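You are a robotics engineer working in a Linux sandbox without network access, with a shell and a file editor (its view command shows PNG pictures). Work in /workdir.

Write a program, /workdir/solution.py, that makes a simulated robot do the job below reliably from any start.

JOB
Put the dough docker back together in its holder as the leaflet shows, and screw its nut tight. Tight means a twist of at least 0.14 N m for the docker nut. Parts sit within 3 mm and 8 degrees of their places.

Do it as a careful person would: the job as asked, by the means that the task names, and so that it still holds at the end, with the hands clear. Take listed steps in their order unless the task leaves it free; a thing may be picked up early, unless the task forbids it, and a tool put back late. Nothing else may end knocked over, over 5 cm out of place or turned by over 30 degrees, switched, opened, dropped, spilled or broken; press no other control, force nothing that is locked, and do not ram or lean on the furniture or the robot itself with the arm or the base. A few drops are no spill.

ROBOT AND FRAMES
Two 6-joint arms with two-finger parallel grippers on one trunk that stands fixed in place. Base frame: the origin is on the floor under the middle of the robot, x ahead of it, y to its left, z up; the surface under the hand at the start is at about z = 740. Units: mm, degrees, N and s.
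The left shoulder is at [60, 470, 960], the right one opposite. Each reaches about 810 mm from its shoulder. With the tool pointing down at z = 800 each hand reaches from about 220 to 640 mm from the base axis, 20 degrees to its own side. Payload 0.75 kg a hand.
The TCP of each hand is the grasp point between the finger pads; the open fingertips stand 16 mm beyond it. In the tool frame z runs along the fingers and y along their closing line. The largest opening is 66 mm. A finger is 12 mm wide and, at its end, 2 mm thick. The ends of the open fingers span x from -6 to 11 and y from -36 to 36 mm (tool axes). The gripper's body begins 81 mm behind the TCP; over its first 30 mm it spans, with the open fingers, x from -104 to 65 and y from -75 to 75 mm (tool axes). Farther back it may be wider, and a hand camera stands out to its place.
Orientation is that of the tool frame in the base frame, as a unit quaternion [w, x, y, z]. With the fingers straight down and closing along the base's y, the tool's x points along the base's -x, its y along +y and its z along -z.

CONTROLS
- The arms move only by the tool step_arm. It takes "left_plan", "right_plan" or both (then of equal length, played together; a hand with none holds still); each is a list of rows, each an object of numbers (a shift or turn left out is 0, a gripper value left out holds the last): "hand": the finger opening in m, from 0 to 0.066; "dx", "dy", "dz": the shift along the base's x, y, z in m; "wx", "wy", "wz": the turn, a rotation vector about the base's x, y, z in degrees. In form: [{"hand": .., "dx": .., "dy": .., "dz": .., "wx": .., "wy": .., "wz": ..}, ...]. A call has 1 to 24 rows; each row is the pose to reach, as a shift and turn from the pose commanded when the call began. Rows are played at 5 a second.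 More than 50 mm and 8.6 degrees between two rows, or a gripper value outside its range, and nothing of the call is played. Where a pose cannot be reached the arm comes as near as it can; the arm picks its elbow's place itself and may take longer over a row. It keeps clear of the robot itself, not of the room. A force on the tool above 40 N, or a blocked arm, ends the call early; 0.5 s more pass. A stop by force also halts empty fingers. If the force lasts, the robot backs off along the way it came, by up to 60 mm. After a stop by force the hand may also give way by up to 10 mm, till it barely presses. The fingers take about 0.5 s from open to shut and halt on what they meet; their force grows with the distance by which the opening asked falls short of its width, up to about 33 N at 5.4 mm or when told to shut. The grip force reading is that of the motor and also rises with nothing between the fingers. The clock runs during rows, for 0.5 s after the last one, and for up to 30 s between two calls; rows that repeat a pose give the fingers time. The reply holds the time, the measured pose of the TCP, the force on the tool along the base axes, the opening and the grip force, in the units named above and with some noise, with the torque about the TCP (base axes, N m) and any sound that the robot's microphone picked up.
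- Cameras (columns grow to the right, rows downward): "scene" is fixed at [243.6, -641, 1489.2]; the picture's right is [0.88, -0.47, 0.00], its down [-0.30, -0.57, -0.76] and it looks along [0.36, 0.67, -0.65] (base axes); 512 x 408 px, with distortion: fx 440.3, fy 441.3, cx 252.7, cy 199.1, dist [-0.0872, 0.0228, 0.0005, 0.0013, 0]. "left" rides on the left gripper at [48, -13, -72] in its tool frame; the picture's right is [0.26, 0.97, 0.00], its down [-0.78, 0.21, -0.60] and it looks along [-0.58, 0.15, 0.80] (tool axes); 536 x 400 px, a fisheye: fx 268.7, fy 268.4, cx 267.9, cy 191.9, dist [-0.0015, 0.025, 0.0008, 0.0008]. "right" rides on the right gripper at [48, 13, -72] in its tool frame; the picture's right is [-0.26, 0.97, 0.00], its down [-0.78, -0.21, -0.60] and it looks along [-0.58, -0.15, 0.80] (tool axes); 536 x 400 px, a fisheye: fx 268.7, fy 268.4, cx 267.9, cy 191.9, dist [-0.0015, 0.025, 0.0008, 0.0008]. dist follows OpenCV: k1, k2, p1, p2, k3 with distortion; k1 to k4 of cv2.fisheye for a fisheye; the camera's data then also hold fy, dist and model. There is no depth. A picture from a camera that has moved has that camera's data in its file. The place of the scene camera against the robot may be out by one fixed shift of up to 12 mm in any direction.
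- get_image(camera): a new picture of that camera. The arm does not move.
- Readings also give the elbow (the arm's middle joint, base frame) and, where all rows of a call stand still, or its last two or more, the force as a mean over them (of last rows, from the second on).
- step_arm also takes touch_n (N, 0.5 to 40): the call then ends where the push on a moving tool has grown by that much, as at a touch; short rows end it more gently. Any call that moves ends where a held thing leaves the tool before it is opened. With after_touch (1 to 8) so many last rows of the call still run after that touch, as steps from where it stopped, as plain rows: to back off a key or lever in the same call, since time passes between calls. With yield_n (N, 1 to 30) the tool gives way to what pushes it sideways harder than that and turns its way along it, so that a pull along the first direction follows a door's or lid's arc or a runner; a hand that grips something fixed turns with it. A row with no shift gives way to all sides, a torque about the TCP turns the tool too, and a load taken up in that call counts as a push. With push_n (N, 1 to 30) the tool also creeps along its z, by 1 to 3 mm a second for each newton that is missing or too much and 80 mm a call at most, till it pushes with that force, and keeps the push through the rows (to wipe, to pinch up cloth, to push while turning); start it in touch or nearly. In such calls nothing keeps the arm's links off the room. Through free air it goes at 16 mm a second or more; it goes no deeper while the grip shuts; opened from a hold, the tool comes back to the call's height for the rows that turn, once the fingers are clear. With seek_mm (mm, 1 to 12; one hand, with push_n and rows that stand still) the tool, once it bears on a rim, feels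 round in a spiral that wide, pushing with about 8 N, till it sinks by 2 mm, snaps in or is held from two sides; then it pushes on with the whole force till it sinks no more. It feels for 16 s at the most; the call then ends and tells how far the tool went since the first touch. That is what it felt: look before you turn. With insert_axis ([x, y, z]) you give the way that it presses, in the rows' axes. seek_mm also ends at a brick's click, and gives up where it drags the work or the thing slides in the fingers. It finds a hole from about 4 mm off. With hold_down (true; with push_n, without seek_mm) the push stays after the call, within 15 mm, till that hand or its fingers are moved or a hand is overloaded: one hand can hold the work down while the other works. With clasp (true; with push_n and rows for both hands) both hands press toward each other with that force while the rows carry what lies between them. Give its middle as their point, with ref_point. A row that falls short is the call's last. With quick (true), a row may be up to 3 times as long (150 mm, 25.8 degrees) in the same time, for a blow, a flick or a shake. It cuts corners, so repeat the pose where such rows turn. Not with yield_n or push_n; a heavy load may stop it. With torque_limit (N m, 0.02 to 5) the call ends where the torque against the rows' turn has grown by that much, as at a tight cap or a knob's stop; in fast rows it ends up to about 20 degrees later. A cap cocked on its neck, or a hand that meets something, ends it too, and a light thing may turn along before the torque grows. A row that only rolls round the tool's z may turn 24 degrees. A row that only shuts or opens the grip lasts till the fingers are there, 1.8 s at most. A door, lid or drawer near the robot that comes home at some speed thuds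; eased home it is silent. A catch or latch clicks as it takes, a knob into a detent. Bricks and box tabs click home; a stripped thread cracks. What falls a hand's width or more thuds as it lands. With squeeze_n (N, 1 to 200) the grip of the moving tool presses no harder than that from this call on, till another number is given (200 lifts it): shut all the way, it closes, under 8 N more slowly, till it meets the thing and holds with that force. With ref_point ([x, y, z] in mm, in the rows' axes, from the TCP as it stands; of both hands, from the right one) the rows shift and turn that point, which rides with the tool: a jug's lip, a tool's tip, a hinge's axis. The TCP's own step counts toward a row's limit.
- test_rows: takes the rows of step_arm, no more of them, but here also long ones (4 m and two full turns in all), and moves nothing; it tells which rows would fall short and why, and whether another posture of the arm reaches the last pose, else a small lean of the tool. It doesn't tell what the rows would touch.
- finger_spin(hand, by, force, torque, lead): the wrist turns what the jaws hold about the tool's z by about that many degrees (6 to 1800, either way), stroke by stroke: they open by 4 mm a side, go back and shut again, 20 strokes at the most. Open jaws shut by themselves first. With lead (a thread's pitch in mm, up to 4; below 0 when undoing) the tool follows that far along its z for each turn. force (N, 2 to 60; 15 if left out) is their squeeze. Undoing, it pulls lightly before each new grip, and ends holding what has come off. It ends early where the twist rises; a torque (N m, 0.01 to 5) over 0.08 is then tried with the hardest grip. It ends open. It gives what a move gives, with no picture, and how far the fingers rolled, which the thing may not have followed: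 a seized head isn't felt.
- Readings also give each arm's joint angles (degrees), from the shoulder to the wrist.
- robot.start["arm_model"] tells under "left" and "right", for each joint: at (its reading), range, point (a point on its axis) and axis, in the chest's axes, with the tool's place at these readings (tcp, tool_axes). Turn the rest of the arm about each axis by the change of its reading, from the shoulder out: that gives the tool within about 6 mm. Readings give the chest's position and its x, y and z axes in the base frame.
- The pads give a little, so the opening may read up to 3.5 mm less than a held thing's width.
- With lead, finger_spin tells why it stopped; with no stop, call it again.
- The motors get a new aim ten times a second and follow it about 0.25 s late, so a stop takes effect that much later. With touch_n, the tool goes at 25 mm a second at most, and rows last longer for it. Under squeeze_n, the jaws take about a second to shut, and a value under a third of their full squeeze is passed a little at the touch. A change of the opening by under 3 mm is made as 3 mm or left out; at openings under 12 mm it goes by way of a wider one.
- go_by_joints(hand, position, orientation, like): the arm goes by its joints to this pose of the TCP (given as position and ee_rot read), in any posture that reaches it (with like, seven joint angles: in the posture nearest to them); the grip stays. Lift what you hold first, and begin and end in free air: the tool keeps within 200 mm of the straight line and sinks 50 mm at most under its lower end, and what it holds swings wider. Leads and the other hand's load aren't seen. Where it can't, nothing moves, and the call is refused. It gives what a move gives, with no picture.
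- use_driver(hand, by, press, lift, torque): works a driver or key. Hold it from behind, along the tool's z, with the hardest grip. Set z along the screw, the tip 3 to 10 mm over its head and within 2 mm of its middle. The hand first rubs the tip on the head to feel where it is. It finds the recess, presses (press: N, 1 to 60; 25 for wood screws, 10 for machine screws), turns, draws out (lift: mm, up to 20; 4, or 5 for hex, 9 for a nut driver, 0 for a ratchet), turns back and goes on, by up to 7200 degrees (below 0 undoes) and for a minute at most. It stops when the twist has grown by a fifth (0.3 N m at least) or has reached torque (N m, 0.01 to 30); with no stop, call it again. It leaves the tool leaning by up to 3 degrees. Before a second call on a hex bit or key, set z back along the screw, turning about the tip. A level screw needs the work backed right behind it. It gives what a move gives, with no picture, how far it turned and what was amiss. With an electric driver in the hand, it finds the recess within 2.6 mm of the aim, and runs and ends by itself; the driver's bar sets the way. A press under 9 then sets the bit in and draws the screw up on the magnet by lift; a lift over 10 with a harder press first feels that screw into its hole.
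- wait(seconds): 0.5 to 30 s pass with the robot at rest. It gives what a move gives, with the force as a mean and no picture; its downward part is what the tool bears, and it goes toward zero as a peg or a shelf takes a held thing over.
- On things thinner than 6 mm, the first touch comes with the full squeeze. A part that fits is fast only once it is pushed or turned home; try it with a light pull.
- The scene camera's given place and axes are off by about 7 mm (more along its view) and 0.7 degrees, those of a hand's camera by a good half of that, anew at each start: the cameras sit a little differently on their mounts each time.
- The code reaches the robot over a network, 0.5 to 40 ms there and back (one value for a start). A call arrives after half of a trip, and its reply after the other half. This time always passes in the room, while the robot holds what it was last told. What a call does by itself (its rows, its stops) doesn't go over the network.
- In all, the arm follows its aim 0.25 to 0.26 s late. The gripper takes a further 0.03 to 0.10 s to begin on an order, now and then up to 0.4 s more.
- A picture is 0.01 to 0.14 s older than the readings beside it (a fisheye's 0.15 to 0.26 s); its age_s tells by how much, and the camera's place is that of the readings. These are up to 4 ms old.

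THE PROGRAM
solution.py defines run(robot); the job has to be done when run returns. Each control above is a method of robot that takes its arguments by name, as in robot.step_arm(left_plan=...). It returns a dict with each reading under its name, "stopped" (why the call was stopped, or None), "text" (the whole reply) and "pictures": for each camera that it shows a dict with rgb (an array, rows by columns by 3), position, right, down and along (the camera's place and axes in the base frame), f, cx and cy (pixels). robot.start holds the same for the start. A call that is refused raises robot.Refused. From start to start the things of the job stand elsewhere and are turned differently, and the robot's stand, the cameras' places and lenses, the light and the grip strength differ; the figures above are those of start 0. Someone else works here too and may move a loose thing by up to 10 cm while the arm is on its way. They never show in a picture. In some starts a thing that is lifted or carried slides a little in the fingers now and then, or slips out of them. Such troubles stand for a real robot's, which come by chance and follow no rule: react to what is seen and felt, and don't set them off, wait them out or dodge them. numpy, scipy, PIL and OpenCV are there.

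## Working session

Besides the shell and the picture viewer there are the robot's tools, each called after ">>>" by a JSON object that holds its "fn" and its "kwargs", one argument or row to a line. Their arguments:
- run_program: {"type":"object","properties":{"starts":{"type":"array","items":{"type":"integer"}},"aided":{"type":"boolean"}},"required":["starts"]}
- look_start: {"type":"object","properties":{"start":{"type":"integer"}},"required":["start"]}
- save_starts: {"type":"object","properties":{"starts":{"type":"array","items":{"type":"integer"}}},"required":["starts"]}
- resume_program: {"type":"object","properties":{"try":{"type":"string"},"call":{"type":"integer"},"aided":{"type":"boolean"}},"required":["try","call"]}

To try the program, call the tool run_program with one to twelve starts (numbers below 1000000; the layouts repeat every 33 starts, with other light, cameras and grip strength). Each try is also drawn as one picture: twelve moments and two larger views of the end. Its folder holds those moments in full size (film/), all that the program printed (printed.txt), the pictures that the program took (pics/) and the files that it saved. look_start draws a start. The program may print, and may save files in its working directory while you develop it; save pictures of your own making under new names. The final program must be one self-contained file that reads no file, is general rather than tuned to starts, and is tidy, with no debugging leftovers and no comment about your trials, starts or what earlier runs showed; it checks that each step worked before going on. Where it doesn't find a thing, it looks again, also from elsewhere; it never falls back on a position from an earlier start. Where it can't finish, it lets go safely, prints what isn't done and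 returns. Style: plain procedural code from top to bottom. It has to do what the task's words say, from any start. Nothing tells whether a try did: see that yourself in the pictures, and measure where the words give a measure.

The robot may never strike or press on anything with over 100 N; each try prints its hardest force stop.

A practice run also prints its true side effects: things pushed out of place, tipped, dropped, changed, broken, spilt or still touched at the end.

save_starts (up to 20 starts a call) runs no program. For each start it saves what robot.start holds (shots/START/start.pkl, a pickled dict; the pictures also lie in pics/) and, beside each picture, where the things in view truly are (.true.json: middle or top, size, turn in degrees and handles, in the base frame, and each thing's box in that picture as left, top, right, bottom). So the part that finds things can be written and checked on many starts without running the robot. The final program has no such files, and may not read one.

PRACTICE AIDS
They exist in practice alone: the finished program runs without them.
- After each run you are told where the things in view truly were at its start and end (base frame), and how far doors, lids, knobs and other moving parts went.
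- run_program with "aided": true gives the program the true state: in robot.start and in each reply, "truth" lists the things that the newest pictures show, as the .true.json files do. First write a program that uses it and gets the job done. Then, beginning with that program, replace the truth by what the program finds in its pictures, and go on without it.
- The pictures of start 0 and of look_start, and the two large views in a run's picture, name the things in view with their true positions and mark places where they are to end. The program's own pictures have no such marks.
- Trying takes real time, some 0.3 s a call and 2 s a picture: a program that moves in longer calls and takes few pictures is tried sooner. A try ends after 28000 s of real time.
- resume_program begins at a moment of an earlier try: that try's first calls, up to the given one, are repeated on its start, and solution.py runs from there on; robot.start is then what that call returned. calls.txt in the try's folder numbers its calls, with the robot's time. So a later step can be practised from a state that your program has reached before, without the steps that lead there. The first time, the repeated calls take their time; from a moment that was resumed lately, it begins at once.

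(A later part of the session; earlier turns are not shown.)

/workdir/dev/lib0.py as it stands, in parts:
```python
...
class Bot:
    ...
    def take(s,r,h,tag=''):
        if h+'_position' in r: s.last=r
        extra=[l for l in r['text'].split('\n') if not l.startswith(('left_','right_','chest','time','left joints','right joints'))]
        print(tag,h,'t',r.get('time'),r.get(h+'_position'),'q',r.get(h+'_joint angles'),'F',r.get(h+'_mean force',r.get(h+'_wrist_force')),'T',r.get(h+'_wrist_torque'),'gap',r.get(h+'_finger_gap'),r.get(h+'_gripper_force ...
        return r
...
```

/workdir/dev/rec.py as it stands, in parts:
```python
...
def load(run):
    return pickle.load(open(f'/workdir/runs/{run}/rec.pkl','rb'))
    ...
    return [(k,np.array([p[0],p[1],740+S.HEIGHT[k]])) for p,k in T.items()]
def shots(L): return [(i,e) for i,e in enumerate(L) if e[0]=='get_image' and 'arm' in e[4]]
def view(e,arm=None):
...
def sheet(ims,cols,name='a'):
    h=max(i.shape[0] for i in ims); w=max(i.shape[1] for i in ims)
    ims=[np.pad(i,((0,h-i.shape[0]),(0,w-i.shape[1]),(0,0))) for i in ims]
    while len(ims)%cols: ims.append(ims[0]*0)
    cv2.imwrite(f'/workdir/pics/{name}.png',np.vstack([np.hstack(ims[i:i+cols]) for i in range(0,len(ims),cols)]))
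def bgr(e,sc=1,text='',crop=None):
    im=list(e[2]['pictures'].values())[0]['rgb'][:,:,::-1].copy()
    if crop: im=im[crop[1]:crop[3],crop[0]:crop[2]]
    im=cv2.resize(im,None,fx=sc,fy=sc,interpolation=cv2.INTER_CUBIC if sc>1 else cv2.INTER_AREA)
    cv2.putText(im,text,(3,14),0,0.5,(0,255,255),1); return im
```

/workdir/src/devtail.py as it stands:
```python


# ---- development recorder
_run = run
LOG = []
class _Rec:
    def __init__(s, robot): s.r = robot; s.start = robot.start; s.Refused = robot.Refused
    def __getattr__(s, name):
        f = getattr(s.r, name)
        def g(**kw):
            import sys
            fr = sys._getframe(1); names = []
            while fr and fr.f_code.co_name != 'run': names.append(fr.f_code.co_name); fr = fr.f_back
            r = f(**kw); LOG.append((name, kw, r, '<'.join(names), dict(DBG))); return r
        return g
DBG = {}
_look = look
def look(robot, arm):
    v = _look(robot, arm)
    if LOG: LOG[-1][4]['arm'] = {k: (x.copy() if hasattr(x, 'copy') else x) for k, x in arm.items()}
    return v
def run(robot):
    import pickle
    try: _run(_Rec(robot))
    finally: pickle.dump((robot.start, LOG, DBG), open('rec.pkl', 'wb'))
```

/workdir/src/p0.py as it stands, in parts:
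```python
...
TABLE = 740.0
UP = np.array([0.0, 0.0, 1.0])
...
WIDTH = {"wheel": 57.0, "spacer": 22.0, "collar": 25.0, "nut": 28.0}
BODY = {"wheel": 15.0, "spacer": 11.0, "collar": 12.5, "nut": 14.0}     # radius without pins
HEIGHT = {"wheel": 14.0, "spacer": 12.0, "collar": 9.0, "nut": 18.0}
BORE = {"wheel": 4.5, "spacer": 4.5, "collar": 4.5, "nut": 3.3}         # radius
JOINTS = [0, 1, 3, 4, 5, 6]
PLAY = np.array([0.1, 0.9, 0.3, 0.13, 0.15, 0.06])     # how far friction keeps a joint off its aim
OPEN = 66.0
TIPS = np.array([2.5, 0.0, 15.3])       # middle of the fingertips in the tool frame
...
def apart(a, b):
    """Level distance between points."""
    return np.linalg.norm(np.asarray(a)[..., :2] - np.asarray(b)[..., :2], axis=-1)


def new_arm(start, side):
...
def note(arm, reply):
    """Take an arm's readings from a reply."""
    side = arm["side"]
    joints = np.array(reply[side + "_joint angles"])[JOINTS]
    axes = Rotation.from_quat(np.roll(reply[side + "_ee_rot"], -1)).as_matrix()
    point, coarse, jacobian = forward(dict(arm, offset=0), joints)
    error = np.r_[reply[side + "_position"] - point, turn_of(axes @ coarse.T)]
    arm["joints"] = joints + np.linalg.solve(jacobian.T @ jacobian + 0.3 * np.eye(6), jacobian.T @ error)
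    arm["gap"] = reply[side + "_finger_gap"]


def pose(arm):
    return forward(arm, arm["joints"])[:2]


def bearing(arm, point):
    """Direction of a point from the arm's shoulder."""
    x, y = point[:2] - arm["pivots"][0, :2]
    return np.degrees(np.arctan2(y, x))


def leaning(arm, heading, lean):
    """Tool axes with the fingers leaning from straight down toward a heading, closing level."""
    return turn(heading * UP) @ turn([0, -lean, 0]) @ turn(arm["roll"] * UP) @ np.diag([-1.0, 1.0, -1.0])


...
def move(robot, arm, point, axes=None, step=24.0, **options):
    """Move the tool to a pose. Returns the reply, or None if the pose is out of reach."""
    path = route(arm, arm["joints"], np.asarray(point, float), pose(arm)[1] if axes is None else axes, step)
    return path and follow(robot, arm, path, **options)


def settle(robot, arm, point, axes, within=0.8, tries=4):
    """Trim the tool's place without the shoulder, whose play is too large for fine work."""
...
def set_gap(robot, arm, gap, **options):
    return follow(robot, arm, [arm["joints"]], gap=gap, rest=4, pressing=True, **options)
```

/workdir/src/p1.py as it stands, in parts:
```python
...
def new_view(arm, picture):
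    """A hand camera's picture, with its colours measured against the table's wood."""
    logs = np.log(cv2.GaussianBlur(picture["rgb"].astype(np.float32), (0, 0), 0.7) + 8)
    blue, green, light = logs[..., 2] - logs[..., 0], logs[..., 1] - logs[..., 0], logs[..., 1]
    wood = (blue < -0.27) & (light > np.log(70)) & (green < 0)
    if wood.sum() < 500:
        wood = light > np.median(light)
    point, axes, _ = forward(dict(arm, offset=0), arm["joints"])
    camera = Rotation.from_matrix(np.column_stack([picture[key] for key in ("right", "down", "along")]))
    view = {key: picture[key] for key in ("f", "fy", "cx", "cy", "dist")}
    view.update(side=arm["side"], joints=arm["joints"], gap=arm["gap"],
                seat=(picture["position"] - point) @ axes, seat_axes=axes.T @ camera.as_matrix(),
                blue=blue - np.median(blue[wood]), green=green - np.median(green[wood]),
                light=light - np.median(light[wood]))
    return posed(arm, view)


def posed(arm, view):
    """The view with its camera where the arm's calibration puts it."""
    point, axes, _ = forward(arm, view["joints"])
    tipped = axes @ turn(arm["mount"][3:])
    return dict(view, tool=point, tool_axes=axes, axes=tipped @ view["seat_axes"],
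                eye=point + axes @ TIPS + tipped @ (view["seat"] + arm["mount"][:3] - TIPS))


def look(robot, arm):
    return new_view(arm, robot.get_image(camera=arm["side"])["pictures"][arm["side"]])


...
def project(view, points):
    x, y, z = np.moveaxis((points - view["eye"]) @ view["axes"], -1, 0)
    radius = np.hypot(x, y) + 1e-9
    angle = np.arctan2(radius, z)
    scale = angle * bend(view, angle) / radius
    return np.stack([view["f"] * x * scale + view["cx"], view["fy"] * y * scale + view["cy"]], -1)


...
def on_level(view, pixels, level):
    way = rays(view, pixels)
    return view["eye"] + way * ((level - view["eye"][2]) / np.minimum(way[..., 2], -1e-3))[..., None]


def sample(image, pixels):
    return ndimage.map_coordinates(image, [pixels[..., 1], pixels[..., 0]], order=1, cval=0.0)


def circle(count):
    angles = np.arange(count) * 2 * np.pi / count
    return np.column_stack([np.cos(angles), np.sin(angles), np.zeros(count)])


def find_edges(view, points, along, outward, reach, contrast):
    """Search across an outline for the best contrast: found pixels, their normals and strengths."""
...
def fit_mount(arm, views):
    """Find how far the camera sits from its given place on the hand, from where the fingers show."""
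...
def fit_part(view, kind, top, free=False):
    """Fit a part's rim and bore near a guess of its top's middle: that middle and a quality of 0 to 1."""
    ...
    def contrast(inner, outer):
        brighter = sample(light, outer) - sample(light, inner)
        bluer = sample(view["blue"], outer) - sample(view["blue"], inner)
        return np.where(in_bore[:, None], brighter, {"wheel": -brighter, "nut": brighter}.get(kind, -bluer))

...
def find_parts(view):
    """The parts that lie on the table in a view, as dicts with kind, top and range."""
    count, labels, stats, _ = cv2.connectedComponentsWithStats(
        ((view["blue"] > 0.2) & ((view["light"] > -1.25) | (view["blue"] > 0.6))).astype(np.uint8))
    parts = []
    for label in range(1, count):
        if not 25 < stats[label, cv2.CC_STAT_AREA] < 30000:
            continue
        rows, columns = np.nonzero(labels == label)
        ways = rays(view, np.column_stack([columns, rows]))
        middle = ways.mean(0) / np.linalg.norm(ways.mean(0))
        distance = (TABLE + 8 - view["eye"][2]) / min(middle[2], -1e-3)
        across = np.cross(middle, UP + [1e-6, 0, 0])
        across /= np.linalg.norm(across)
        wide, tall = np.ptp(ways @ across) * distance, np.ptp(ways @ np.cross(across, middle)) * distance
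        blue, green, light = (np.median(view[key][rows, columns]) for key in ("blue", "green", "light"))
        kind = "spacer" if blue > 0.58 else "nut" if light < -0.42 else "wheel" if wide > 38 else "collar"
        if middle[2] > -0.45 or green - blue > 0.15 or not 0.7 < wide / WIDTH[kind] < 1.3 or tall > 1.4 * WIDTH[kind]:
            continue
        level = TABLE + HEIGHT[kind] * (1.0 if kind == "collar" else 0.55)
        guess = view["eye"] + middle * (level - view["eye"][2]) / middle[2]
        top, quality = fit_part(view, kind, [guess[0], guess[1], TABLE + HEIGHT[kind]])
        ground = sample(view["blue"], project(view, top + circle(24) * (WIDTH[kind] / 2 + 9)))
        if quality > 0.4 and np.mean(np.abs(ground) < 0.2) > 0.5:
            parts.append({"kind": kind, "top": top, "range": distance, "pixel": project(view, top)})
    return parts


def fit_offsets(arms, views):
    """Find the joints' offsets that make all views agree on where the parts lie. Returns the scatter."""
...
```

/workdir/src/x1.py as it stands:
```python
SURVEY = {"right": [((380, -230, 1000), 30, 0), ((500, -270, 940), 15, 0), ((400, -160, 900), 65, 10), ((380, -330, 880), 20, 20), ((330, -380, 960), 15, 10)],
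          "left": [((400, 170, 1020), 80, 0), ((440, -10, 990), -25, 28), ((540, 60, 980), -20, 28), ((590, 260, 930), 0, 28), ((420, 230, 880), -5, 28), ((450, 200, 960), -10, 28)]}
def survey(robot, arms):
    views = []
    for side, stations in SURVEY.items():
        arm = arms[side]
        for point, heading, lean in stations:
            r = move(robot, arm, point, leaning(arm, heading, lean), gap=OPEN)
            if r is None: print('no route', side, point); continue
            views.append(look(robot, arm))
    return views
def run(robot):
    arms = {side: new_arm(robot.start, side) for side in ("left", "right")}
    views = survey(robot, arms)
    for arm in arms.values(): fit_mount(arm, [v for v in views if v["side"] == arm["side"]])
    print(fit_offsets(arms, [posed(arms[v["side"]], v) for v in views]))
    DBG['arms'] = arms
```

View /workdir/pics/a.png

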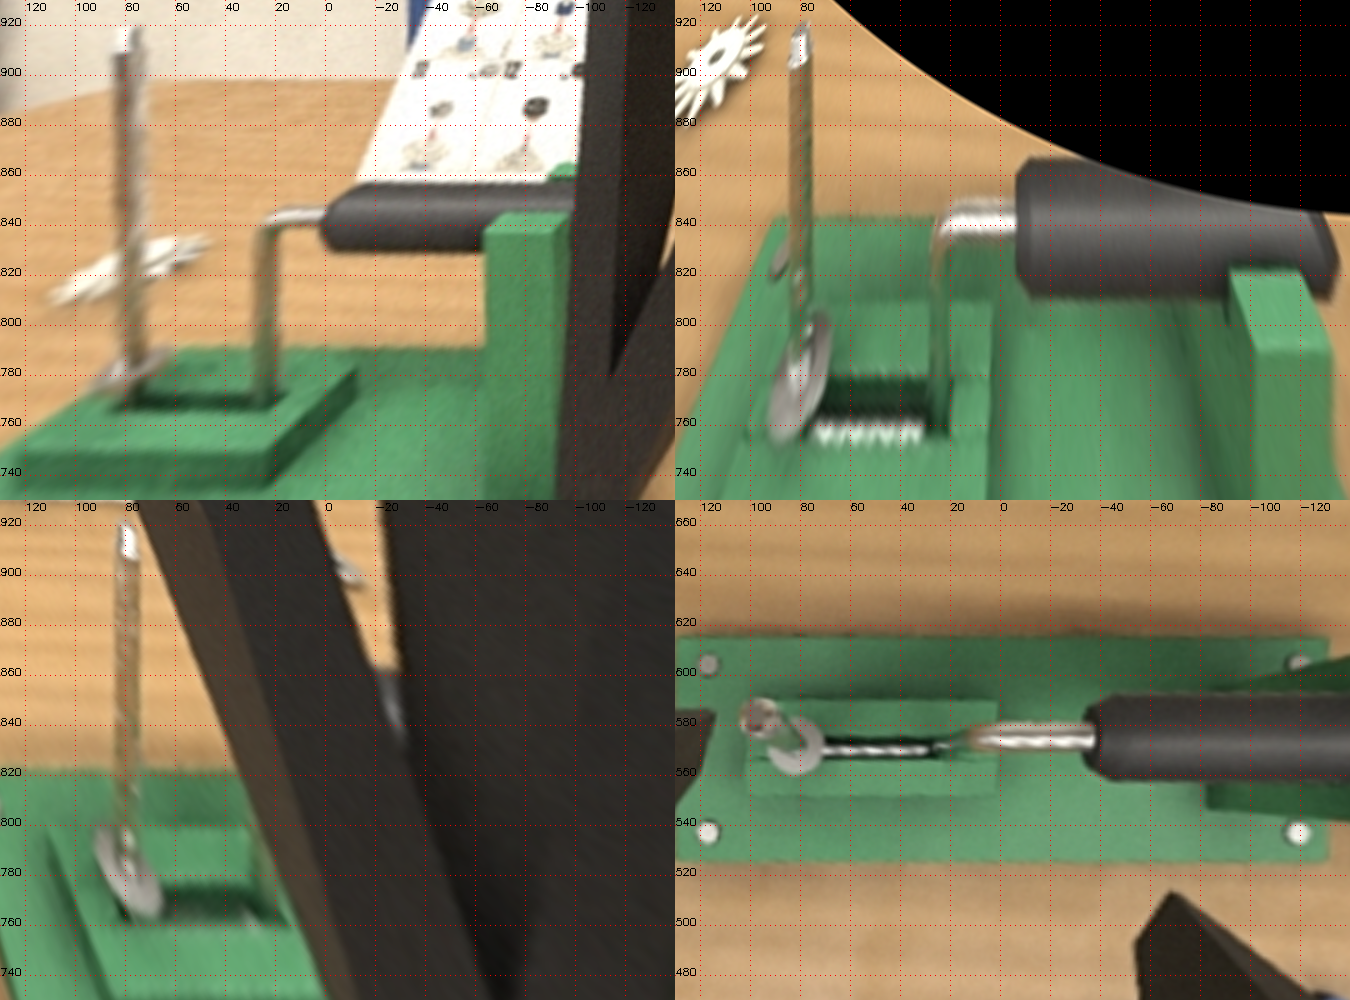

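```bash
cd /workdir/src; cat > p2.py <<'E'
# ---------------------------------------------------------------- the holder and its axle

def find_holder(views):
    """The holder's middle and axes (x from the handle toward the axle), or None."""
    x, y = np.mgrid[250:850:2.0, -500:500:2.0]
    plate = np.stack([x, y, np.full_like(x, TABLE + 10)], -1)
    green, wood = np.zeros(x.shape, int), np.zeros(x.shape, int)
    for view in views:
        pixels = project(view, plate)
        green += sample(view["green"] - view["blue"], pixels) > 0.2
        wood += sample(((np.abs(view["blue"]) < 0.12) & (view["light"] > -0.7)).astype(np.float32), pixels) > 0.9
    mask = cv2.morphologyEx(((green > 0) & (wood == 0)).astype(np.uint8), cv2.MORPH_OPEN, np.ones((5, 5)))
    count, labels, stats, _ = cv2.connectedComponentsWithStats(mask)
    if count < 2:
        return None
    cells = plate[labels == 1 + stats[1:, cv2.CC_STAT_AREA].argmax()]
    corners = cv2.boxPoints(cv2.minAreaRect(cells[:, :2].astype(np.float32))).astype(float)
    short, long = sorted((corners[1] - corners[0], corners[2] - corners[1]), key=np.linalg.norm)
    if not (75 < np.linalg.norm(short) < 110 and 240 < np.linalg.norm(long) < 285):
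        return None
    middle, along = np.r_[corners.mean(0), TABLE], np.r_[long / np.linalg.norm(long), 0]

    def handle_light(way):
        handle = middle + np.outer(np.linspace(-70, -20, 9), way) + 104 * UP
        return sum(sample(view["light"], project(view, handle)).sum() for view in views)

    along = min((along, -along), key=handle_light)
    return {"middle": middle, "axes": np.column_stack([along, np.cross(UP, along), UP]),
            "axle": middle + AXLE_ALONG * along}


def fit_flange(view, axle):
    """Fit the round flange at the axle's foot: its middle on the table and a quality of 0 to 1."""
    middle, ring, green = axle + (FLANGE - TABLE) * UP, circle(40), view["green"] - view["blue"]
    for reach in (9, 5, 2, 1):
        scale = view["f"] / np.linalg.norm(view["eye"] - middle)
        pixels, _, weight = find_edges(view, middle + 10 * ring, np.cross(UP, ring), ring, max(2.0, reach * scale),
                                       lambda inner, outer: sample(green, outer) - sample(green, inner))
        edge = on_level(view, pixels, FLANGE)[weight > 0.06]
        if len(edge) < 12:
            return axle, 0.0
        fit = least_squares(lambda p: np.r_[apart(edge, p) - p[2], p[2] - 10], [*middle[:2], 10], loss="cauchy", f_scale=0.5)
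        middle[:2] = fit.x[:2]
    return np.r_[middle[:2], TABLE], np.sum(np.abs(fit.fun[:-1]) < 0.8) / len(ring)


# ---------------------------------------------------------------- planning grasps

def hand_spheres(arm, gap):
    """The hand as spheres (x, y, z, radius) in the tool frame; the first six are the fingers."""
    fingers = [(x, side * (gap / 2 + y), z, radius) for side in (-1, 1)
               for x, y, z, radius in ((2.5, 1, 10, 6), (2, 5, -10, 12), (2, 11, -42, 21))]
    rail = [(0, y, -90, 18) for y in (-62, -32, 0, 32, 62)]
    camera = (48, -13 if arm["side"] == "left" else 13, -76, 20)
    return np.array(fingers + rail + [camera, (-80, 0, -116, 29), (0, 0, -125, 38), (0, 0, -190, 42)])


def clearance(arm, point, axes, gap, holder, parts):
    """Least distance of the hand at a pose from the table, the holder and these parts."""
    spheres = hand_spheres(arm, gap)
    centres, radii = point + spheres[:, :3] @ axes.T, spheres[:, 3]
    local = (centres - holder["middle"]) @ holder["axes"]
    distances = [np.r_[np.full(6, np.inf), centres[6:, 2] - TABLE]]
    distances += [np.linalg.norm(local - np.clip(local, low, high), axis=1) for low, high in HOLDER_BOXES]
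    distances += [np.hypot(np.maximum(apart(centres, part["top"]) - WIDTH[part["kind"]] / 2, 0),
                           np.maximum(centres[:, 2] - part["top"][2], 0)) for part in parts]
    return (np.array(distances) - radii).min()


def grip_point(arm, foot, axes):
    """Where the tool must be for the fingertips' lowest corners to stand beside a part's foot."""
    ahead = np.cross(axes[:, 1], UP) * (1 if arm["roll"] == 0 else -1)
    corner = TIPS + [5 if arm["roll"] == 0 else -5, 0, 0]
    return foot - axes @ corner - 2.0 * ahead


def opening(kind):
    return min(OPEN, WIDTH[kind] + 20)


def plan_grip(arm, kind, foot, holder, others, pins=None):
    """The best (heading, lean) to grip a part at, with its score; None if the arm has none."""
    left = arm["side"] == "left"
    toward, best = bearing(arm, foot), None
    headings = toward + (np.arange(16, 65, 8) if left else np.arange(-70, 71, 10))
    if pins is not None:
        headings = toward + 14 + (pins + 15 - toward - 14) % 30 + np.array([0, 30])
    for heading in headings:
        for lean in (26, 29, 32, 35) if left else (10, 18, 25, 30, 34, 38, 41):
            axes = leaning(arm, heading, lean)
            point = grip_point(arm, foot, axes)
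            stretch = max(np.linalg.norm(point + lift * UP - 200 * axes[:, 2] - arm["pivots"][1]) for lift in (0, 60))
            room = min(clearance(arm, point + lift * UP, axes, opening(kind), holder, others) for lift in (0, 25, 60))
            score = (min(room, 18) - 0.06 * abs(heading - toward - (25 if left else 0)) - 0.2 * lean
                     - 0.4 * max(stretch - 580, 0))
            if stretch < 602 and room > 2 and (best is None or score > best[0]):
                best = score, heading, lean
    return best


def pin_heading(view, top):
    """Direction of one of a wheel's twelve pins."""
    angles = np.arange(180) * 2 * np.pi / 180
    light = sum(sample(view["blue"], project(view, top - 7 * UP + circle(180) * radius)) for radius in (20, 22, 24))
    return np.degrees(np.angle(np.sum(light * np.exp(12j * angles)))) / 12


E
python3 - <<'E'
s=open('p0.py').read()
s=s.replace('JOINTS = ','''FLANGE = TABLE + 40         # top of the flange that the first wheel lies on
AXLE_TIP = TABLE + 179
AXLE_ALONG = 79.0           # from the middle of the holder
HOLDER_BOXES = np.array([   # opposite corners, from the holder's middle on the table
    [(-132, -46, 0), (132, 46, 13)],        # plate
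    [(0, -20, 0), (104, 20, 30)],           # socket
    [(-107, -24, 0), (-78, 24, 113)],       # post
    [(-128, -14, 89), (30, 14, 118)],       # handle
    [(19, -5, 0), (30, 5, 108)],            # rod
    [(74, -5, 0), (84, 5, 180)]])           # axle
JOINTS = ''',1)
open('p0.py','w').write(s)
E
sed -n '1,/return views/p' x1.py > xs.py
cat > x2.py <<'E'
def tr(r, kind, near):
    c = [t for t in r.get('truth', []) if kind in t['name']]
    if not c: return None
    t = min(c, key=lambda t: apart(t['centre'], near)); return t['centre'], t['tilt'], t['yaw']
def begin(robot):
    np.set_printoptions(precision=1, suppress=True)
    arms = {side: new_arm(robot.start, side) for side in ("left", "right")}
    views = survey(robot, arms)
    for arm in arms.values(): fit_mount(arm, [v for v in views if v["side"] == arm["side"]])
    fit_offsets(arms, [posed(arms[v["side"]], v) for v in views])
    views = [posed(arms[v["side"]], v) for v in views]
    holder = find_holder(views)
    parts = []
    for p in sorted((p for v in views for p in find_parts(v)), key=lambda p: p['range']):
        if all(apart(p['top'], o['top']) > 25 for o in parts): parts.append(p)
    DBG['arms'] = arms; DBG['holder'] = holder
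    return arms, holder, parts
def pick(robot, arm, part, holder, parts, shift=0):
    kind, top = part['kind'], part['top']; others = [p for p in parts if p is not part]
    foot = np.r_[top[:2], TABLE]
    _, heading, lean = plan_grip(arm, kind, foot, holder, others)
    axes = leaning(arm, heading, lean)
    move(robot, arm, grip_point(arm, foot, axes) + 70 * UP, axes, gap=opening(kind))
    v = look(robot, arm); top, q = fit_part(v, kind, top); foot[:2] = top[:2]
    if kind == 'wheel':
        _, heading, lean = plan_grip(arm, kind, foot, holder, others, pin_heading(v, top) + shift); axes = leaning(arm, heading, lean)
    move(robot, arm, grip_point(arm, foot, axes) + 22 * UP, axes, step=12)
    v = look(robot, arm); top2, q2 = fit_part(v, kind, top); foot[:2] = top2[:2]; top3, _ = fit_part(v, kind, top2, True)
    g = grip_point(arm, foot, axes)
    e0 = pose(arm)[0] - g
    settle(robot, arm, g + 20 * UP, axes); e1 = pose(arm)[0] - g
    r = move(robot, arm, g - 5 * UP, axes, step=5, pressing=True); e2 = pose(arm)[0] - g
    look(robot, arm)
    r = set_gap(robot, arm, 0); e3 = pose(arm)[0] - g
    look(robot, arm)
    print(kind, round(heading - bearing(arm, foot)), lean, 'refit', top2 - top, top3 - top2, round(q, 2), round(q2, 2), 'err', e0, e1, e2, e3, 'gap', arm['gap'], r[arm['side'] + '_gripper_force'], tr(LOG[-1][2], kind, foot))
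    move(robot, arm, g + 50 * UP, axes, step=10)
    v = look(robot, arm); now, R = pose(arm)
    held, q = fit_part(v, kind, now + top2 - g, True)
    print('  held', held - (now + top2 - g), round(q, 2), 'gap', arm['gap'], tr(LOG[-1][2], kind, foot), held)
    return heading, lean, R.T @ (held - now)
def thread(robot, arm, kind, grip, holder, depth=50):
    heading, lean, held = grip; axle = holder['axle']
    axes = leaning(arm, bearing(arm, axle) + 20, lean)
    def at(z): return np.r_[axle[:2], z + HEIGHT[kind]] - axes @ held
    move(robot, arm, [480, 140, 960], axes)
    move(robot, arm, at(AXLE_TIP + 30), axes, step=15)
    move(robot, arm, at(AXLE_TIP + 12), axes, step=6); e0 = pose(arm)[0] - at(AXLE_TIP)
    settle(robot, arm, at(AXLE_TIP + 8), axes); e1 = pose(arm)[0] - at(AXLE_TIP)
    look(robot, arm); print('  over', e0, e1, tr(LOG[-1][2], kind, axle))
    for z in (-8, -25, -depth):
        r = move(robot, arm, at(AXLE_TIP + z), axes, step=4, pressing=True); look(robot, arm)
        print('  z', z, pose(arm)[0] - at(AXLE_TIP), r['left_mean force'] if 'left_mean force' in r else r['left_wrist_force'], r['stopped'], tr(LOG[-1][2], kind, axle))
    r = set_gap(robot, arm, opening(kind)); print('  ', [l for l in r['text'].split('\n') if not l.startswith(('left', 'right', 'chest', 'time'))])
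    look(robot, arm)
    move(robot, arm, at(AXLE_TIP + 20), axes, step=10); look(robot, arm); print('  end', tr(LOG[-1][2], kind, axle), tr(LOG[-1][2], 'frame', axle))
    move(robot, arm, [480, 140, 960], axes)
def run(robot):
    arms, holder, parts = begin(robot); arm = arms['left']
    axes = leaning(arm, bearing(arm, holder['axle']) + 20, 26)
    for d in ([-30, 15, 45], [-25, -20, 25], [-8, 3, 22]):
        move(robot, arm, np.r_[holder['axle'][:2], AXLE_TIP] + d, axes); v = look(robot, arm)
        a, q = fit_flange(v, holder['axle']); print('flange', a, q, holder['axle'])
        if d[0] == -25: ax = a
    holder['axle'] = ax
    move(robot, arm, [480, 140, 960], axes)
    wheels = sorted((p for p in parts if p['kind'] == 'wheel'), key=lambda p: p['top'][0])
    thread(robot, arm, 'wheel', pick(robot, arm, wheels[0], holder, parts), holder)
    sp = max((p for p in parts if p['kind'] == 'spacer'), key=lambda p: p['top'][1])
    move(robot, arm, [430, 50, 900], axes)
    thread(robot, arm, 'spacer', pick(robot, arm, sp, holder, parts), holder)
    thread(robot, arm, 'wheel', pick(robot, arm, wheels[1], holder, parts, 15), holder)
E
cat p0.py p1.py p2.py xs.py x2.py devtail.py > ../solution.py; cd ../dev; cat > an16.py <<'E'
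from rec import *
for s in (1,2,7,10):
    st,L,D=load(f'008_start{s}'); A=pickle.load(open(f'arms{s}.pkl','rb')); V=[view(e,A[e[4]['arm']['side']]) for i,e in shots(L)]
    h=S.find_holder(V); print(s,h and (h['middle'],h['axes'][:,0]*100,h['axle'],[S.fit_flange(v,h['axle']) for v in V[5:9]]))
E
python3 an16.py | sed 's/array//g;s/np.float64//g'
```

```text
1 None
2 None
7 None
10 None
```

```bash
cd /workdir/dev; cat > an17.py <<'E'
from rec import *
for s in (1,2,7,10):
    st,L,D=load(f'008_start{s}'); A=pickle.load(open(f'arms{s}.pkl','rb')); V=[view(e,A[e[4]['arm']['side']]) for i,e in shots(L)]
    for k in(2,7):
        v=V[k]; uv=S.project(v,np.array([[540,0,750.],[540,60,750],[535,-60,750],[570,79,780],[570,-50,856]]))
        print(s,k,[(S.sample(v[c],uv)*100).round() for c in('blue','green','light')])
E
python3 an17.py | sed 's/array//g;s/, dtype=float32//g'| tr -s ' '
```

```text
1 2 [([69., 74., 66., 28., 48.]), ([70., 76., 64., 14., 17.]), ([ -4., -11., -10., -28., -63.])]
1 7 [([63., 67., 63., 49., 53.]), ([61., 64., 60., 20., 21.]), ([ 4., -6., 4., -3., -46.])]
2 2 [([68., 72., 67., 44., 40.]), ([68., 74., 66., 25., 16.]), ([ -5., -17., -11., -23., -16.])]
2 7 [([62., 64., 62., 47., 45.]), ([59., 61., 57., 28., 17.]), ([ 1., -10., 3., -38., -79.])]
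7 2 [([68., 73., 67., 38., 45.]), ([69., 75., 66., 17., 17.]), ([ -3., -7., -6., -10., -62.])]
7 7 [([64., 65., 63., 52., 49.]), ([60., 63., 57., 26., 19.]), ([ 2., -7., 4., -5., -43.])]
10 2 [([70., 73., 69., 43., 45.]), ([70., 75., 68., 43., 17.]), ([ 0., -10., -5., -20., 34.])]
10 7 [([65., 64., 64., 48., 45.]), ([62., 59., 59., 24., 18.]), ([ 1., -18., -0., -28., -94.])]
```

```bash
cd /workdir/src; python3 - <<'E'
s=open('p1.py').read()
s=s.replace('''    blue, green, light = logs[..., 2] - logs[..., 0], logs[..., 1] - logs[..., 0], logs[..., 1]
    wood = (blue < -0.27) & (light > np.log(70)) & (green < 0)''','''    light = logs[..., 1]
    blue, green = logs[..., 2] - logs[..., 0], light - (logs[..., 0] + logs[..., 2]) / 2
    wood = (blue < -0.27) & (light > np.log(70)) & (light < logs[..., 0])''').replace('green - blue > 0.15','green > 0.15')
open('p1.py','w').write(s)
s=open('p2.py').read()
s=s.replace('sample(view["green"] - view["blue"], pixels) > 0.2','sample(view["green"], pixels) > 0.17').replace('view["green"] - view["blue"]','view["green"]')
open('p2.py','w').write(s)
E
cat p0.py p1.py p2.py xs.py x2.py devtail.py > ../solution.py; cd ../dev; python3 an16.py | sed 's/array//g;s/np.float64//g' | tr -s ' '
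```

```text
1 (([574., 1., 740.]), ([ -0., 100., -0.]), ([574., 80., 740.]), [(([575.6, 80.2, 740. ]), (0.9)), (([575.4, 81. , 740. ]), (0.875)), (([573.8, 81.7, 740. ]), (0.7)), (([574., 80., 740.]), 0.0)])
2 (([568., 2., 740.]), ([ 0., 100., 0.]), ([568., 81., 740.]), [(([567.9, 79.5, 740. ]), (0.825)), (([567.4, 81.6, 740. ]), (0.925)), (([567.2, 81.3, 740. ]), (0.7)), (([568., 81., 740.]), 0.0)])
7 (([572., -2., 740.]), ([ 0., 100., 0.]), ([572., 77., 740.]), [(([573.6, 77.5, 740. ]), (0.825)), (([572.5, 78.8, 740. ]), (0.875)), (([572.6, 79.3, 740. ]), (0.725)), (([572.7, 74.9, 740. ]), (0.3))])
10 (([564., 5., 740.]), ([ 0., 100., 0.]), ([564., 84., 740.]), [(([564.6, 86. , 740. ]), (0.375)), (([564.8, 85.7, 740. ]), (0.85)), (([564.6, 86. , 740. ]), (0.725)), (([564., 84., 740.]), 0.0)])
```

>>> {"fn": "run_program", "kwargs": {
  "starts": [2],
  "aided": true
}}

```text
start 2: the program ran to its end; ended at 153 s after 122 calls; force stops 1, the hardest at 40 N; side effects: none; picture: runs/009_start2/film.png
truly, at the start (base frame, mm): pin wheel middle [371.0, 203.0, 747.0], turned -121.0 degrees; docker spacer middle [479.0, 40.0, 746.0], turned -90.0 degrees; pin wheel middle [422.0, 340.0, 747.0], turned -98.0 degrees; docker spacer middle [395.0, -85.0, 746.0], turned -115.0 degrees; pin wheel middle [548.0, 234.0, 747.0], turned -84.0 degrees; docker spacer middle [487.0, -137.0, 746.0], turned -104.0 degrees; pin wheel middle [687.0, 231.0, 747.0], turned -67.0 degrees; docker spacer middle [633.0, -271.0, 746.0], turned -75.0 degrees; pin wheel middle [589.0, 332.0, 747.0], turned 3.0 degrees; end collar middle [686.0, -126.0, 744.0], turned -125.0 degrees; docker nut middle [457.0, -284.0, 749.0], turned -77.0 degrees; docker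 frame middle [570.0, -18.0, 836.0], turned -90.0 degrees
truly, at the end (base frame, mm): pin wheel middle [570.0, 80.0, 789.0], turned -129.0 degrees; docker spacer middle [570.0, 80.0, 802.0], turned -149.0 degrees; pin wheel middle [423.0, 341.0, 747.0], turned -98.0 degrees; docker spacer middle [395.0, -85.0, 746.0], turned -115.0 degrees; pin wheel middle [548.0, 234.0, 747.0], turned -84.0 degrees; docker spacer middle [487.0, -137.0, 746.0], turned -104.0 degrees; pin wheel middle [687.0, 231.0, 747.0], turned -67.0 degrees; docker spacer middle [633.0, -271.0, 746.0], turned -75.0 degrees; pin wheel middle [589.0, 332.0, 747.0], turned 3.0 degrees; end collar middle [686.0, -126.0, 744.0], turned -125.0 degrees; docker nut middle [457.0, -284.0, 749.0], turned -77.0 degrees; docker frame middle [570.0, -17.0, 836.0], turned -90.0 degrees; leaflet middle [878.0, 39.0, 873.0], turned -95.0 degrees
flange [567.4  81.4 740. ] 0.775 [568.  81. 740.]
flange [567.3  81.6 740. ] 0.725 [568.  81. 740.]
flange [567.1  81.1 740. ] 0.725 [568.  81. 740.]
wheel 25 26 refit [-0.5  0.3  0. ] [0.3 0.2 2. ] 0.58 0.49 err [-3.7  4.6 15.8] [-0.3  1.8 17.9] [-1.2  0.3 -0.6] [ 2.2  1.5 -0.9] gap 53.0 33.1 ([373.0, 206.0, 749.0], 4, -120.0)
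  held [ 0.5 -0.1  2. ] 0.53 gap 53.0 ([369.0, 204.0, 800.0], 4, -120.0) [365.4 203.8 807.5]
  over [ 1.5 -0.3 -0.3] [-0.4 -1.   9.3] ([570.0, 81.0, 936.0], 5, -122.0)
  z -8 [-0.4 -1.1 -9.1] [4.01, -3.98, -0.48] None ([570.0, 80.0, 917.0], 5, -123.0)
  z -25 [  0.3  -0.8 -24. ] [0.69, -1.55, 3.52] None ([571.0, 80.0, 903.0], 4, -123.0)
  z -50 [  1.3  -0.4 -44.7] [-0.72, -0.21, 8.8] None ([572.0, 80.0, 882.0], 4, -122.0)
   []
  end ([570.0, 80.0, 789.0], 0, -129.0) ([570.0, -17.0, 836.0], 0, -90.0)
spacer 24 26 refit [0.2 0.6 0. ] [-0.4 -0.4 -3.4] 0.95 0.66 err [ 0.8 -1.6 23.8] [ 0.1  0.1 20.4] [-0.4 -0.7 -0.9] [ 0.1 -0.5 -1.2] gap 20.7 32.9 ([480.0, 39.0, 746.0], 0, -90.0)
  held [-0.2 -0.3 -2.6] 0.52 gap 20.7 ([478.0, 40.0, 798.0], 0, -90.0) [474.7  40.6 800.4]
  over [-0.5 -0.4  5.7] [-0.5 -0.4  5.7] ([570.0, 81.0, 934.0], 1, -86.0)
  z -8 [ 0.9 -0.2 -9.4] [6.15, -5.17, 0.21] None ([572.0, 81.0, 919.0], 0, -86.0)
  z -25 [ -1.   -0.2 -26.6] [1.07, -1.26, 1.96] None ([570.0, 81.0, 902.0], 0, -85.0)
  z -50 [ -1.9  -0.  -54.2] [0.39, -1.19, 1.78] None ([569.0, 81.0, 874.0], 1, -85.0)
   []
  end ([570.0, 80.0, 802.0], 0, -149.0) ([570.0, -17.0, 836.0], 0, -90.0)
wheel 42 26 refit [-0.6 -0.1  0. ] [-0.2  0.7  2.8] 0.46 0.43 err [-4.5  3.1 22.3] [ 0.6  0.2 23.4] [ 0.6 -0.3 -0.3] [1.5 1.3 0.3] gap 60.9 5.5 ([423.0, 341.0, 747.0], 1, -98.0)
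  held [ 0.3 -0.3  4. ] 0.23 gap 58.5 ([423.0, 341.0, 747.0], 0, -98.0) [417.  340.  811.2]
  over [ 1.  -0.6  8.3] [ 0.2 -0.4  5.7] ([570.0, 80.0, 789.0], 0, -129.0)
  z -8 [ -0.9   1.  -12.1] [5.91, -5.62, -0.1] None ([570.0, 80.0, 789.0], 0, -129.0)
  z -25 [ -0.2   2.2 -29.9] [-0.37, 0.36, 0.84] None ([570.0, 80.0, 789.0], 0, -129.0)
  z -50 [ -0.2   2.5 -57.2] [0.78, -0.65, 1.27] None ([570.0, 80.0, 789.0], 0, -129.0)
   ['stops so far: 1, the hardest at 40 N']
  end ([570.0, 80.0, 789.0], 0, -129.0) ([570.0, -17.0, 836.0], 0, -90.0)
```

```bash
cd /workdir/dev; cat > show.py <<'E'
from rec import *
st,L,D=load(sys.argv[1]); sh=shots(L); sc=float(sys.argv[3]); crop=None if sys.argv[4]=='-' else tuple(map(int,sys.argv[4].split(',')))
sheet([bgr(sh[int(k)][1],sc,f'{k} c{sh[int(k)][0]} '+sh[int(k)][1][3].replace('look<','')[:30],crop) for k in sys.argv[5:]],int(sys.argv[2]))
E
cat > calls.py <<'E'
from rec import *
st,L,D=load(sys.argv[1])
for i in range(int(sys.argv[2]),min(len(L),int(sys.argv[3]))):
    n,kw,r,w,d=L[i]
    if n=='get_image': print(i,'PIC',[j for j,(k,e) in enumerate(shots(L)) if k==i],w); continue
    h='left' if 'left_plan' in kw or kw.get('hand')=='left' else 'right'
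    ex=[l for l in r['text'].split('\n') if not l.startswith(('left','right','chest','time','stops so'))]
    print(i,w.replace('follow<',''),h[0],len(kw.get(h+'_plan',[])),r['time'],r[h+'_position'],'F',r.get(h+'_mean force',r[h+'_wrist_force']),'T',r[h+'_wrist_torque'],r[h+'_finger_gap'],r[h+'_gripper_force'],ex or '')
E
python3 show.py 009_start2 4 1.3 120,40,420,280 15 16 17 18 19 20 22 24 29 30 34 35 38 39 40 41; python3 - <<'E'
from rec import *
st,L,D=load('009_start2'); print([(i,e[2]['stopped']) for i,e in enumerate(L) if e[2].get('stopped')])
E
python3 calls.py 009_start2 96 106
```

```text
[(102, 'stopped in row 1 (left hand): the force on the tool passed its limit at 40 N (the readings are from after the stop); the commanded pose is now the measured one')]
96 settle<pick l 4 124.0 [410.4, 326.5, 778.9] F [-1.9, 1.1, 0.83] T [0.07, 0.0, 0.01] 65.6 0.0 
97 settle<pick l 4 125.3 [412.7, 326.3, 780.2] F [-2.23, 1.57, 0.96] T [-0.06, -0.01, -0.05] 65.6 0.0 
98 settle<pick l 4 126.7 [413.1, 325.5, 780.4] F [-0.5, 0.15, 1.08] T [0.06, -0.02, 0.08] 65.6 0.0 
99 settle<pick l 4 128.0 [412.4, 326.2, 779.5] F [0.57, -0.96, 0.7] T [0.1, 0.0, 0.03] 65.6 0.0 
100 move<pick l 8 130.1 [411.5, 325.3, 755.4] F [-12.13, 3.74, 20.74] T [0.69, 0.37, 0.37] 66.0 1.1 
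101 PIC [38] look<look<pick
102 set_gap<pick l 5 130.9 [412.5, 326.9, 755.9] F [-13.35, 4.24, 21.81] T [-0.05, 0.03, -0.01] 60.9 5.5 ['stopped in row 1 (left hand): the force on the tool passed its limit at 40 N (the readings are from after the stop); the commanded pose is now the measured one']
103 PIC [39] look<look<pick
104 move<pick l 7 132.8 [412.6, 327.5, 810.0] F [-0.26, 0.2, -2.12] T [-0.05, -0.06, -0.07] 58.5 0.0 
105 PIC [40] look<look<pick
```

View /workdir/pics/a.png

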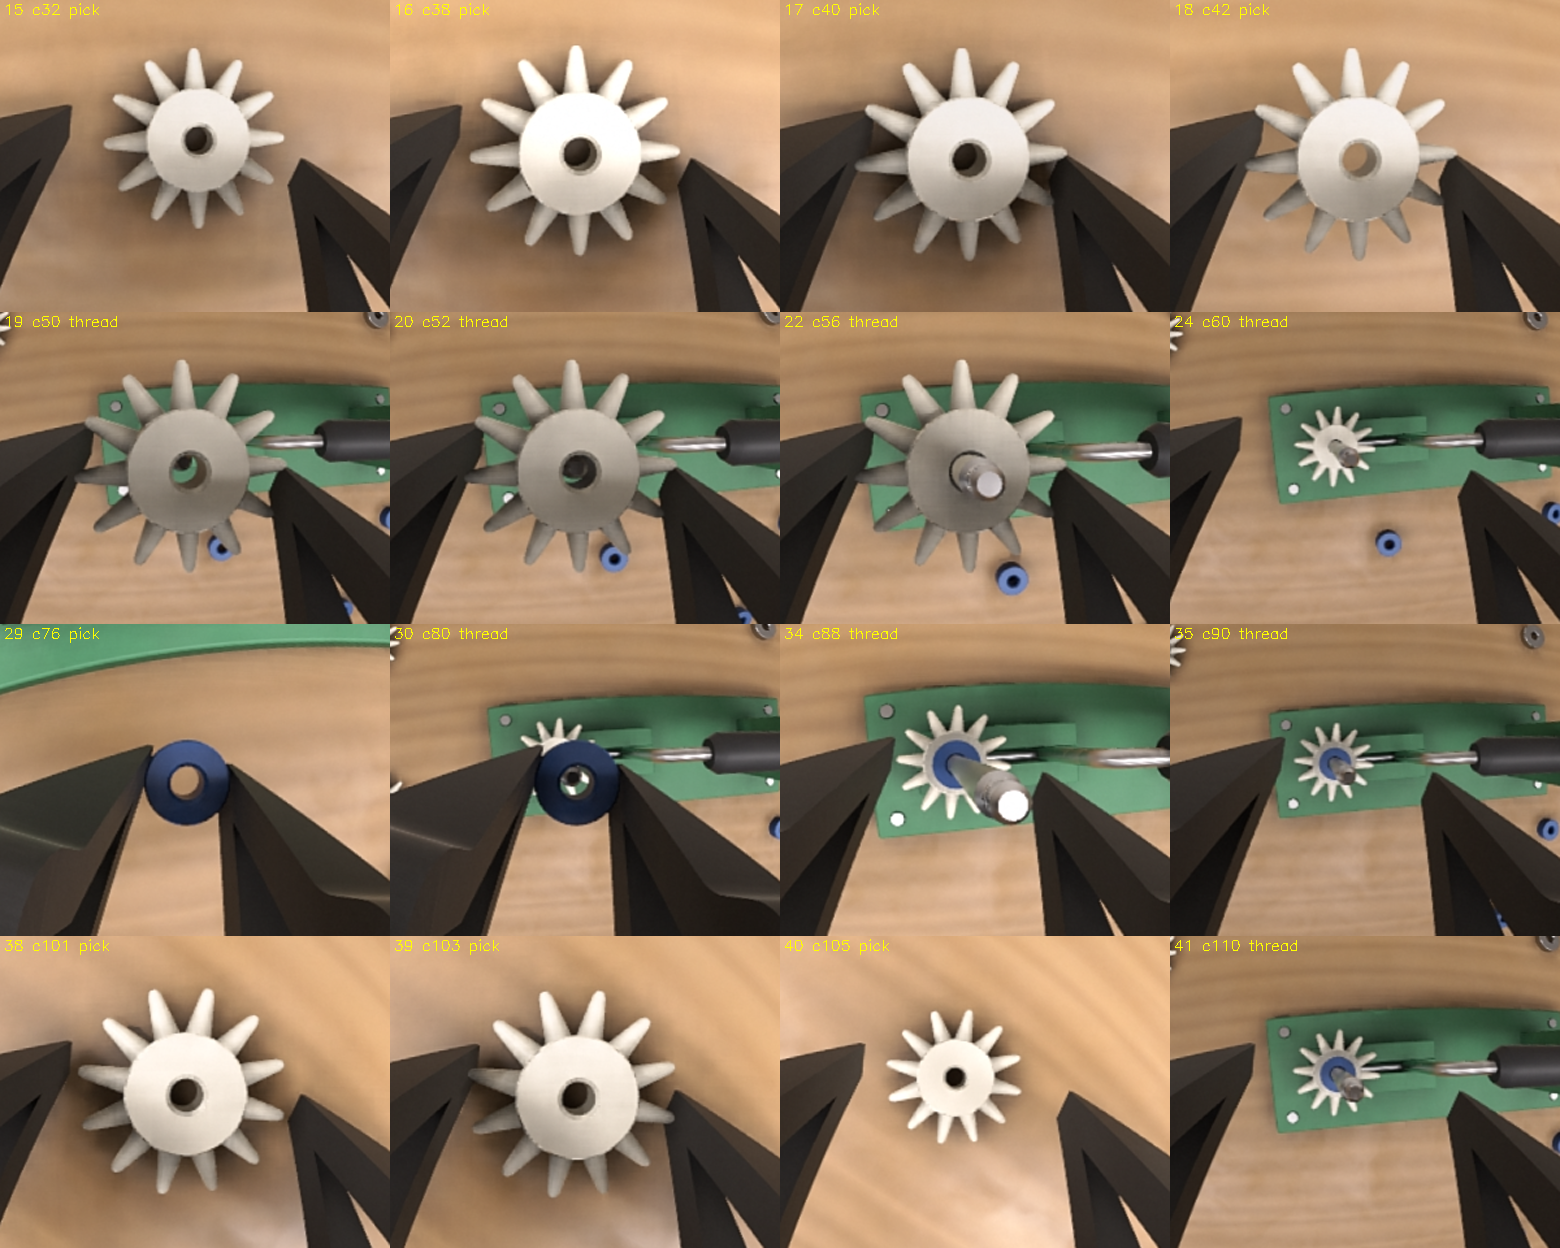

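```bash
cd /workdir/dev; cat > an18.py <<'E'
from rec import *
st,L,D=load('009_start2'); sh=shots(L); ims=[]
x,y=np.mgrid[9:-9:-.075,9:-9:-.075]
for k in(11,12,13,21,22,23,24,32,33,34,35,41,42,43,44,45,46):
    if k>=len(sh): continue
    v=view(sh[k][1]); P=np.stack([567.3+x,81.5+y,0*x+919],-1); uv=S.project(v,P).astype(np.float32)
    im=cv2.remap(v['rgb'][...,::-1].copy(),uv[...,0],uv[...,1],cv2.INTER_CUBIC); cv2.drawMarker(im,(120,120),(0,0,255),0,8); cv2.putText(im,f"{k} {(v['eye']-[567.3,81.5,919]).round()}",(2,12),0,.4,(0,255,255)); ims.append(im)
sheet(ims,6)
E
python3 an18.py
```

```text
(no output)
```

View /workdir/pics/a.png

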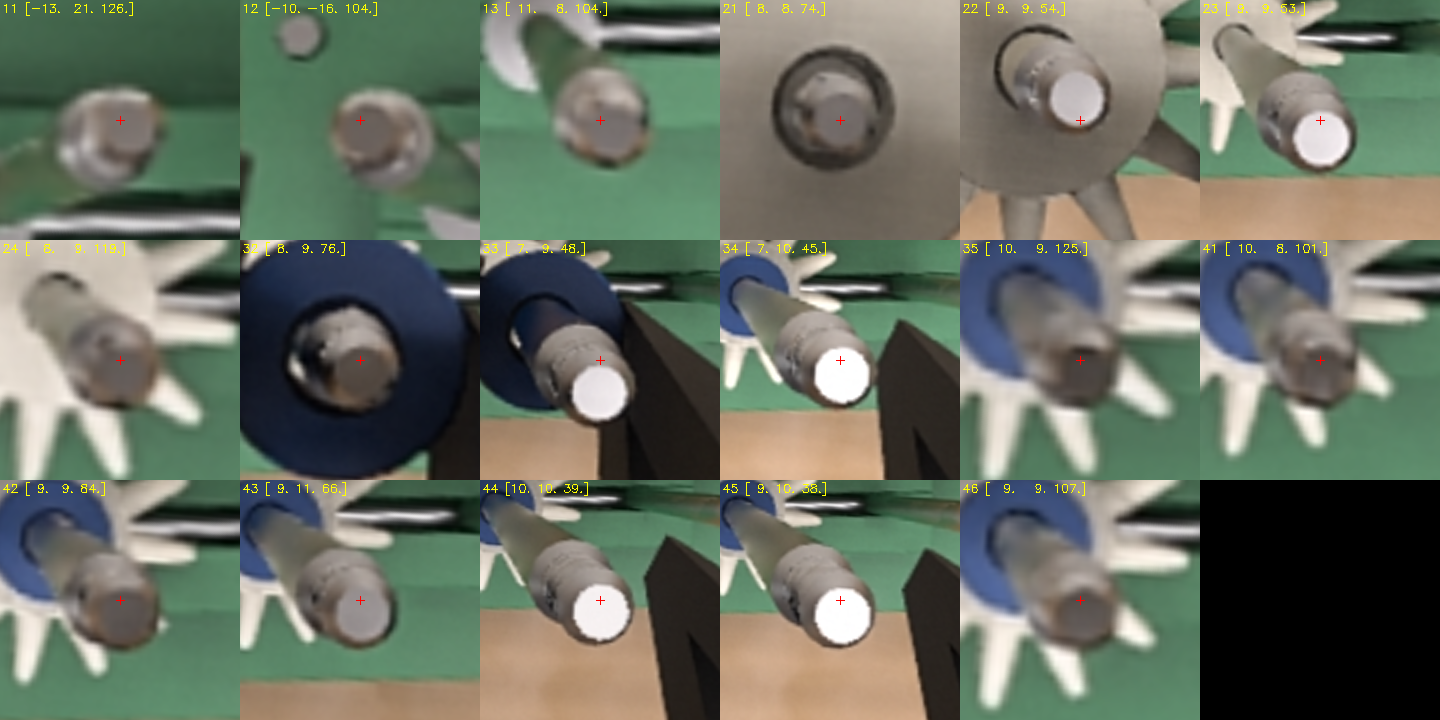

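```bash
cd /workdir/src; python3 - <<'E'
s=open('p1.py').read()
s=s.replace('''def circle(count):''','''def colours(view, points):
    """Lightness and tints at points in space."""
    pixels = project(view, points)
    return np.stack([sample(view[key], pixels) for key in ("light", "blue", "green")], -1)


def circle(count):''')
open('p1.py','w').write(s)
s=open('p2.py').read()
s=s.replace('''# ---------------------------------------------------------------- planning grasps''','''def find_tip(view, guess):
    """The axle's tip near a guess: a plain disc inside a chamfer. Returns it with its contrast."""
    tip, ring = np.r_[guess[:2], AXLE_TIP], circle(32)
    inside = np.vstack([circle(6) * 0.7, circle(12) * 1.4])
    for span, step in ((4.0, 0.25), (0.3, 0.06)):
        x, y = np.mgrid[-span:span + 0.01:step, -span:span + 0.01:step]
        tips = (tip + np.stack([x, y, 0 * x], -1)).reshape(-1, 1, 3)
        score = -4 * np.linalg.norm(colours(view, tips + inside).std(1), axis=-1)
        for radius, below in ((2.1, 0.0), (3.0, 1.0)):
            inner, outer = (colours(view, tips - below * UP + ring * (radius + d)) for d in (-0.3, 0.3))
            score += np.minimum(np.linalg.norm(outer - inner, axis=-1), 0.3).mean(1)
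        tip = tips[score.argmax(), 0]
    return tip, score.max()


# ---------------------------------------------------------------- planning grasps''')
open('p2.py','w').write(s)
E
cat p0.py p1.py p2.py xs.py x2.py devtail.py > ../solution.py; cd ../dev; cat > an19.py <<'E'
from rec import *
st,L,D=load('009_start2'); sh=shots(L)
for k in(11,12,13,21,22,23,24,32,33,34,35,41,42,43,44,45,46):
    v=view(sh[k][1]); t,q=S.find_tip(v,np.array([568.,80.5])); print(k,(t-[567.3,81.5,919])[:2],round(q,2),end=' | ')
print()
# radial profiles of parts on the table
ims=[]
for k,kind,P in((15,'wheel',(368.5,204.5)),(16,'wheel',(368.5,204.5)),(18,'wheel',None),(26,'spacer',(476.5,41)),(27,'spacer',(476.5,41)),(29,'spacer',None)):
    v=view(sh[k][1]); g=np.r_[P,740+S.HEIGHT[kind]] if P else np.array({18:[365.4,203.8,805.5],29:[474.7,40.6,803]}[k])
    top,q=S.fit_part(v,kind,g); x,y=np.mgrid[20:-20:-.1,20:-20:-.1]; uv=S.project(v,top+np.stack([x,y,0*x],-1)).astype(np.float32)
    im=cv2.remap(v['rgb'][...,::-1].copy(),uv[...,0],uv[...,1],cv2.INTER_CUBIC); im=(255*(im/255.)**.7).astype(np.uint8)
    for r in(4.5,5.2,S.BODY[kind]):
        for c in S.circle(36): im[int(200+r*10*c[0]),int(200+r*10*c[1])]=(0,0,255)
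    ims.append(im)
sheet(ims,3)
E
python3 an19.py | tr -s ' '
```

```text
11 [-0.5 -0.6] 0.2 | 12 [-0.8 -0.6] 0.26 | 13 [-0.7 -0.9] 0.23 | 21 [ 0.2 -0.1] 0.31 | 22 [1.6 0.4] 0.35 | 23 [-1.4 0.1] 0.46 | 24 [-0.9 -0.2] 0.14 | 32 [-1. -0.1] 0.29 | 33 [-2.4 0.2] 0.46 | 34 [-1. -0.3] 0.52 | 35 [-1.3 -0.3] 0.26 | 41 [-1.4 -0.2] 0.14 | 42 [-1.1 -0.4] 0.23 | 43 [-1. -0.3] 0.39 | 44 [-0.7 0.2] 0.53 | 45 [-1. 0.] 0.54 | 46 [-1.5 -0.2] 0.22 | 
```

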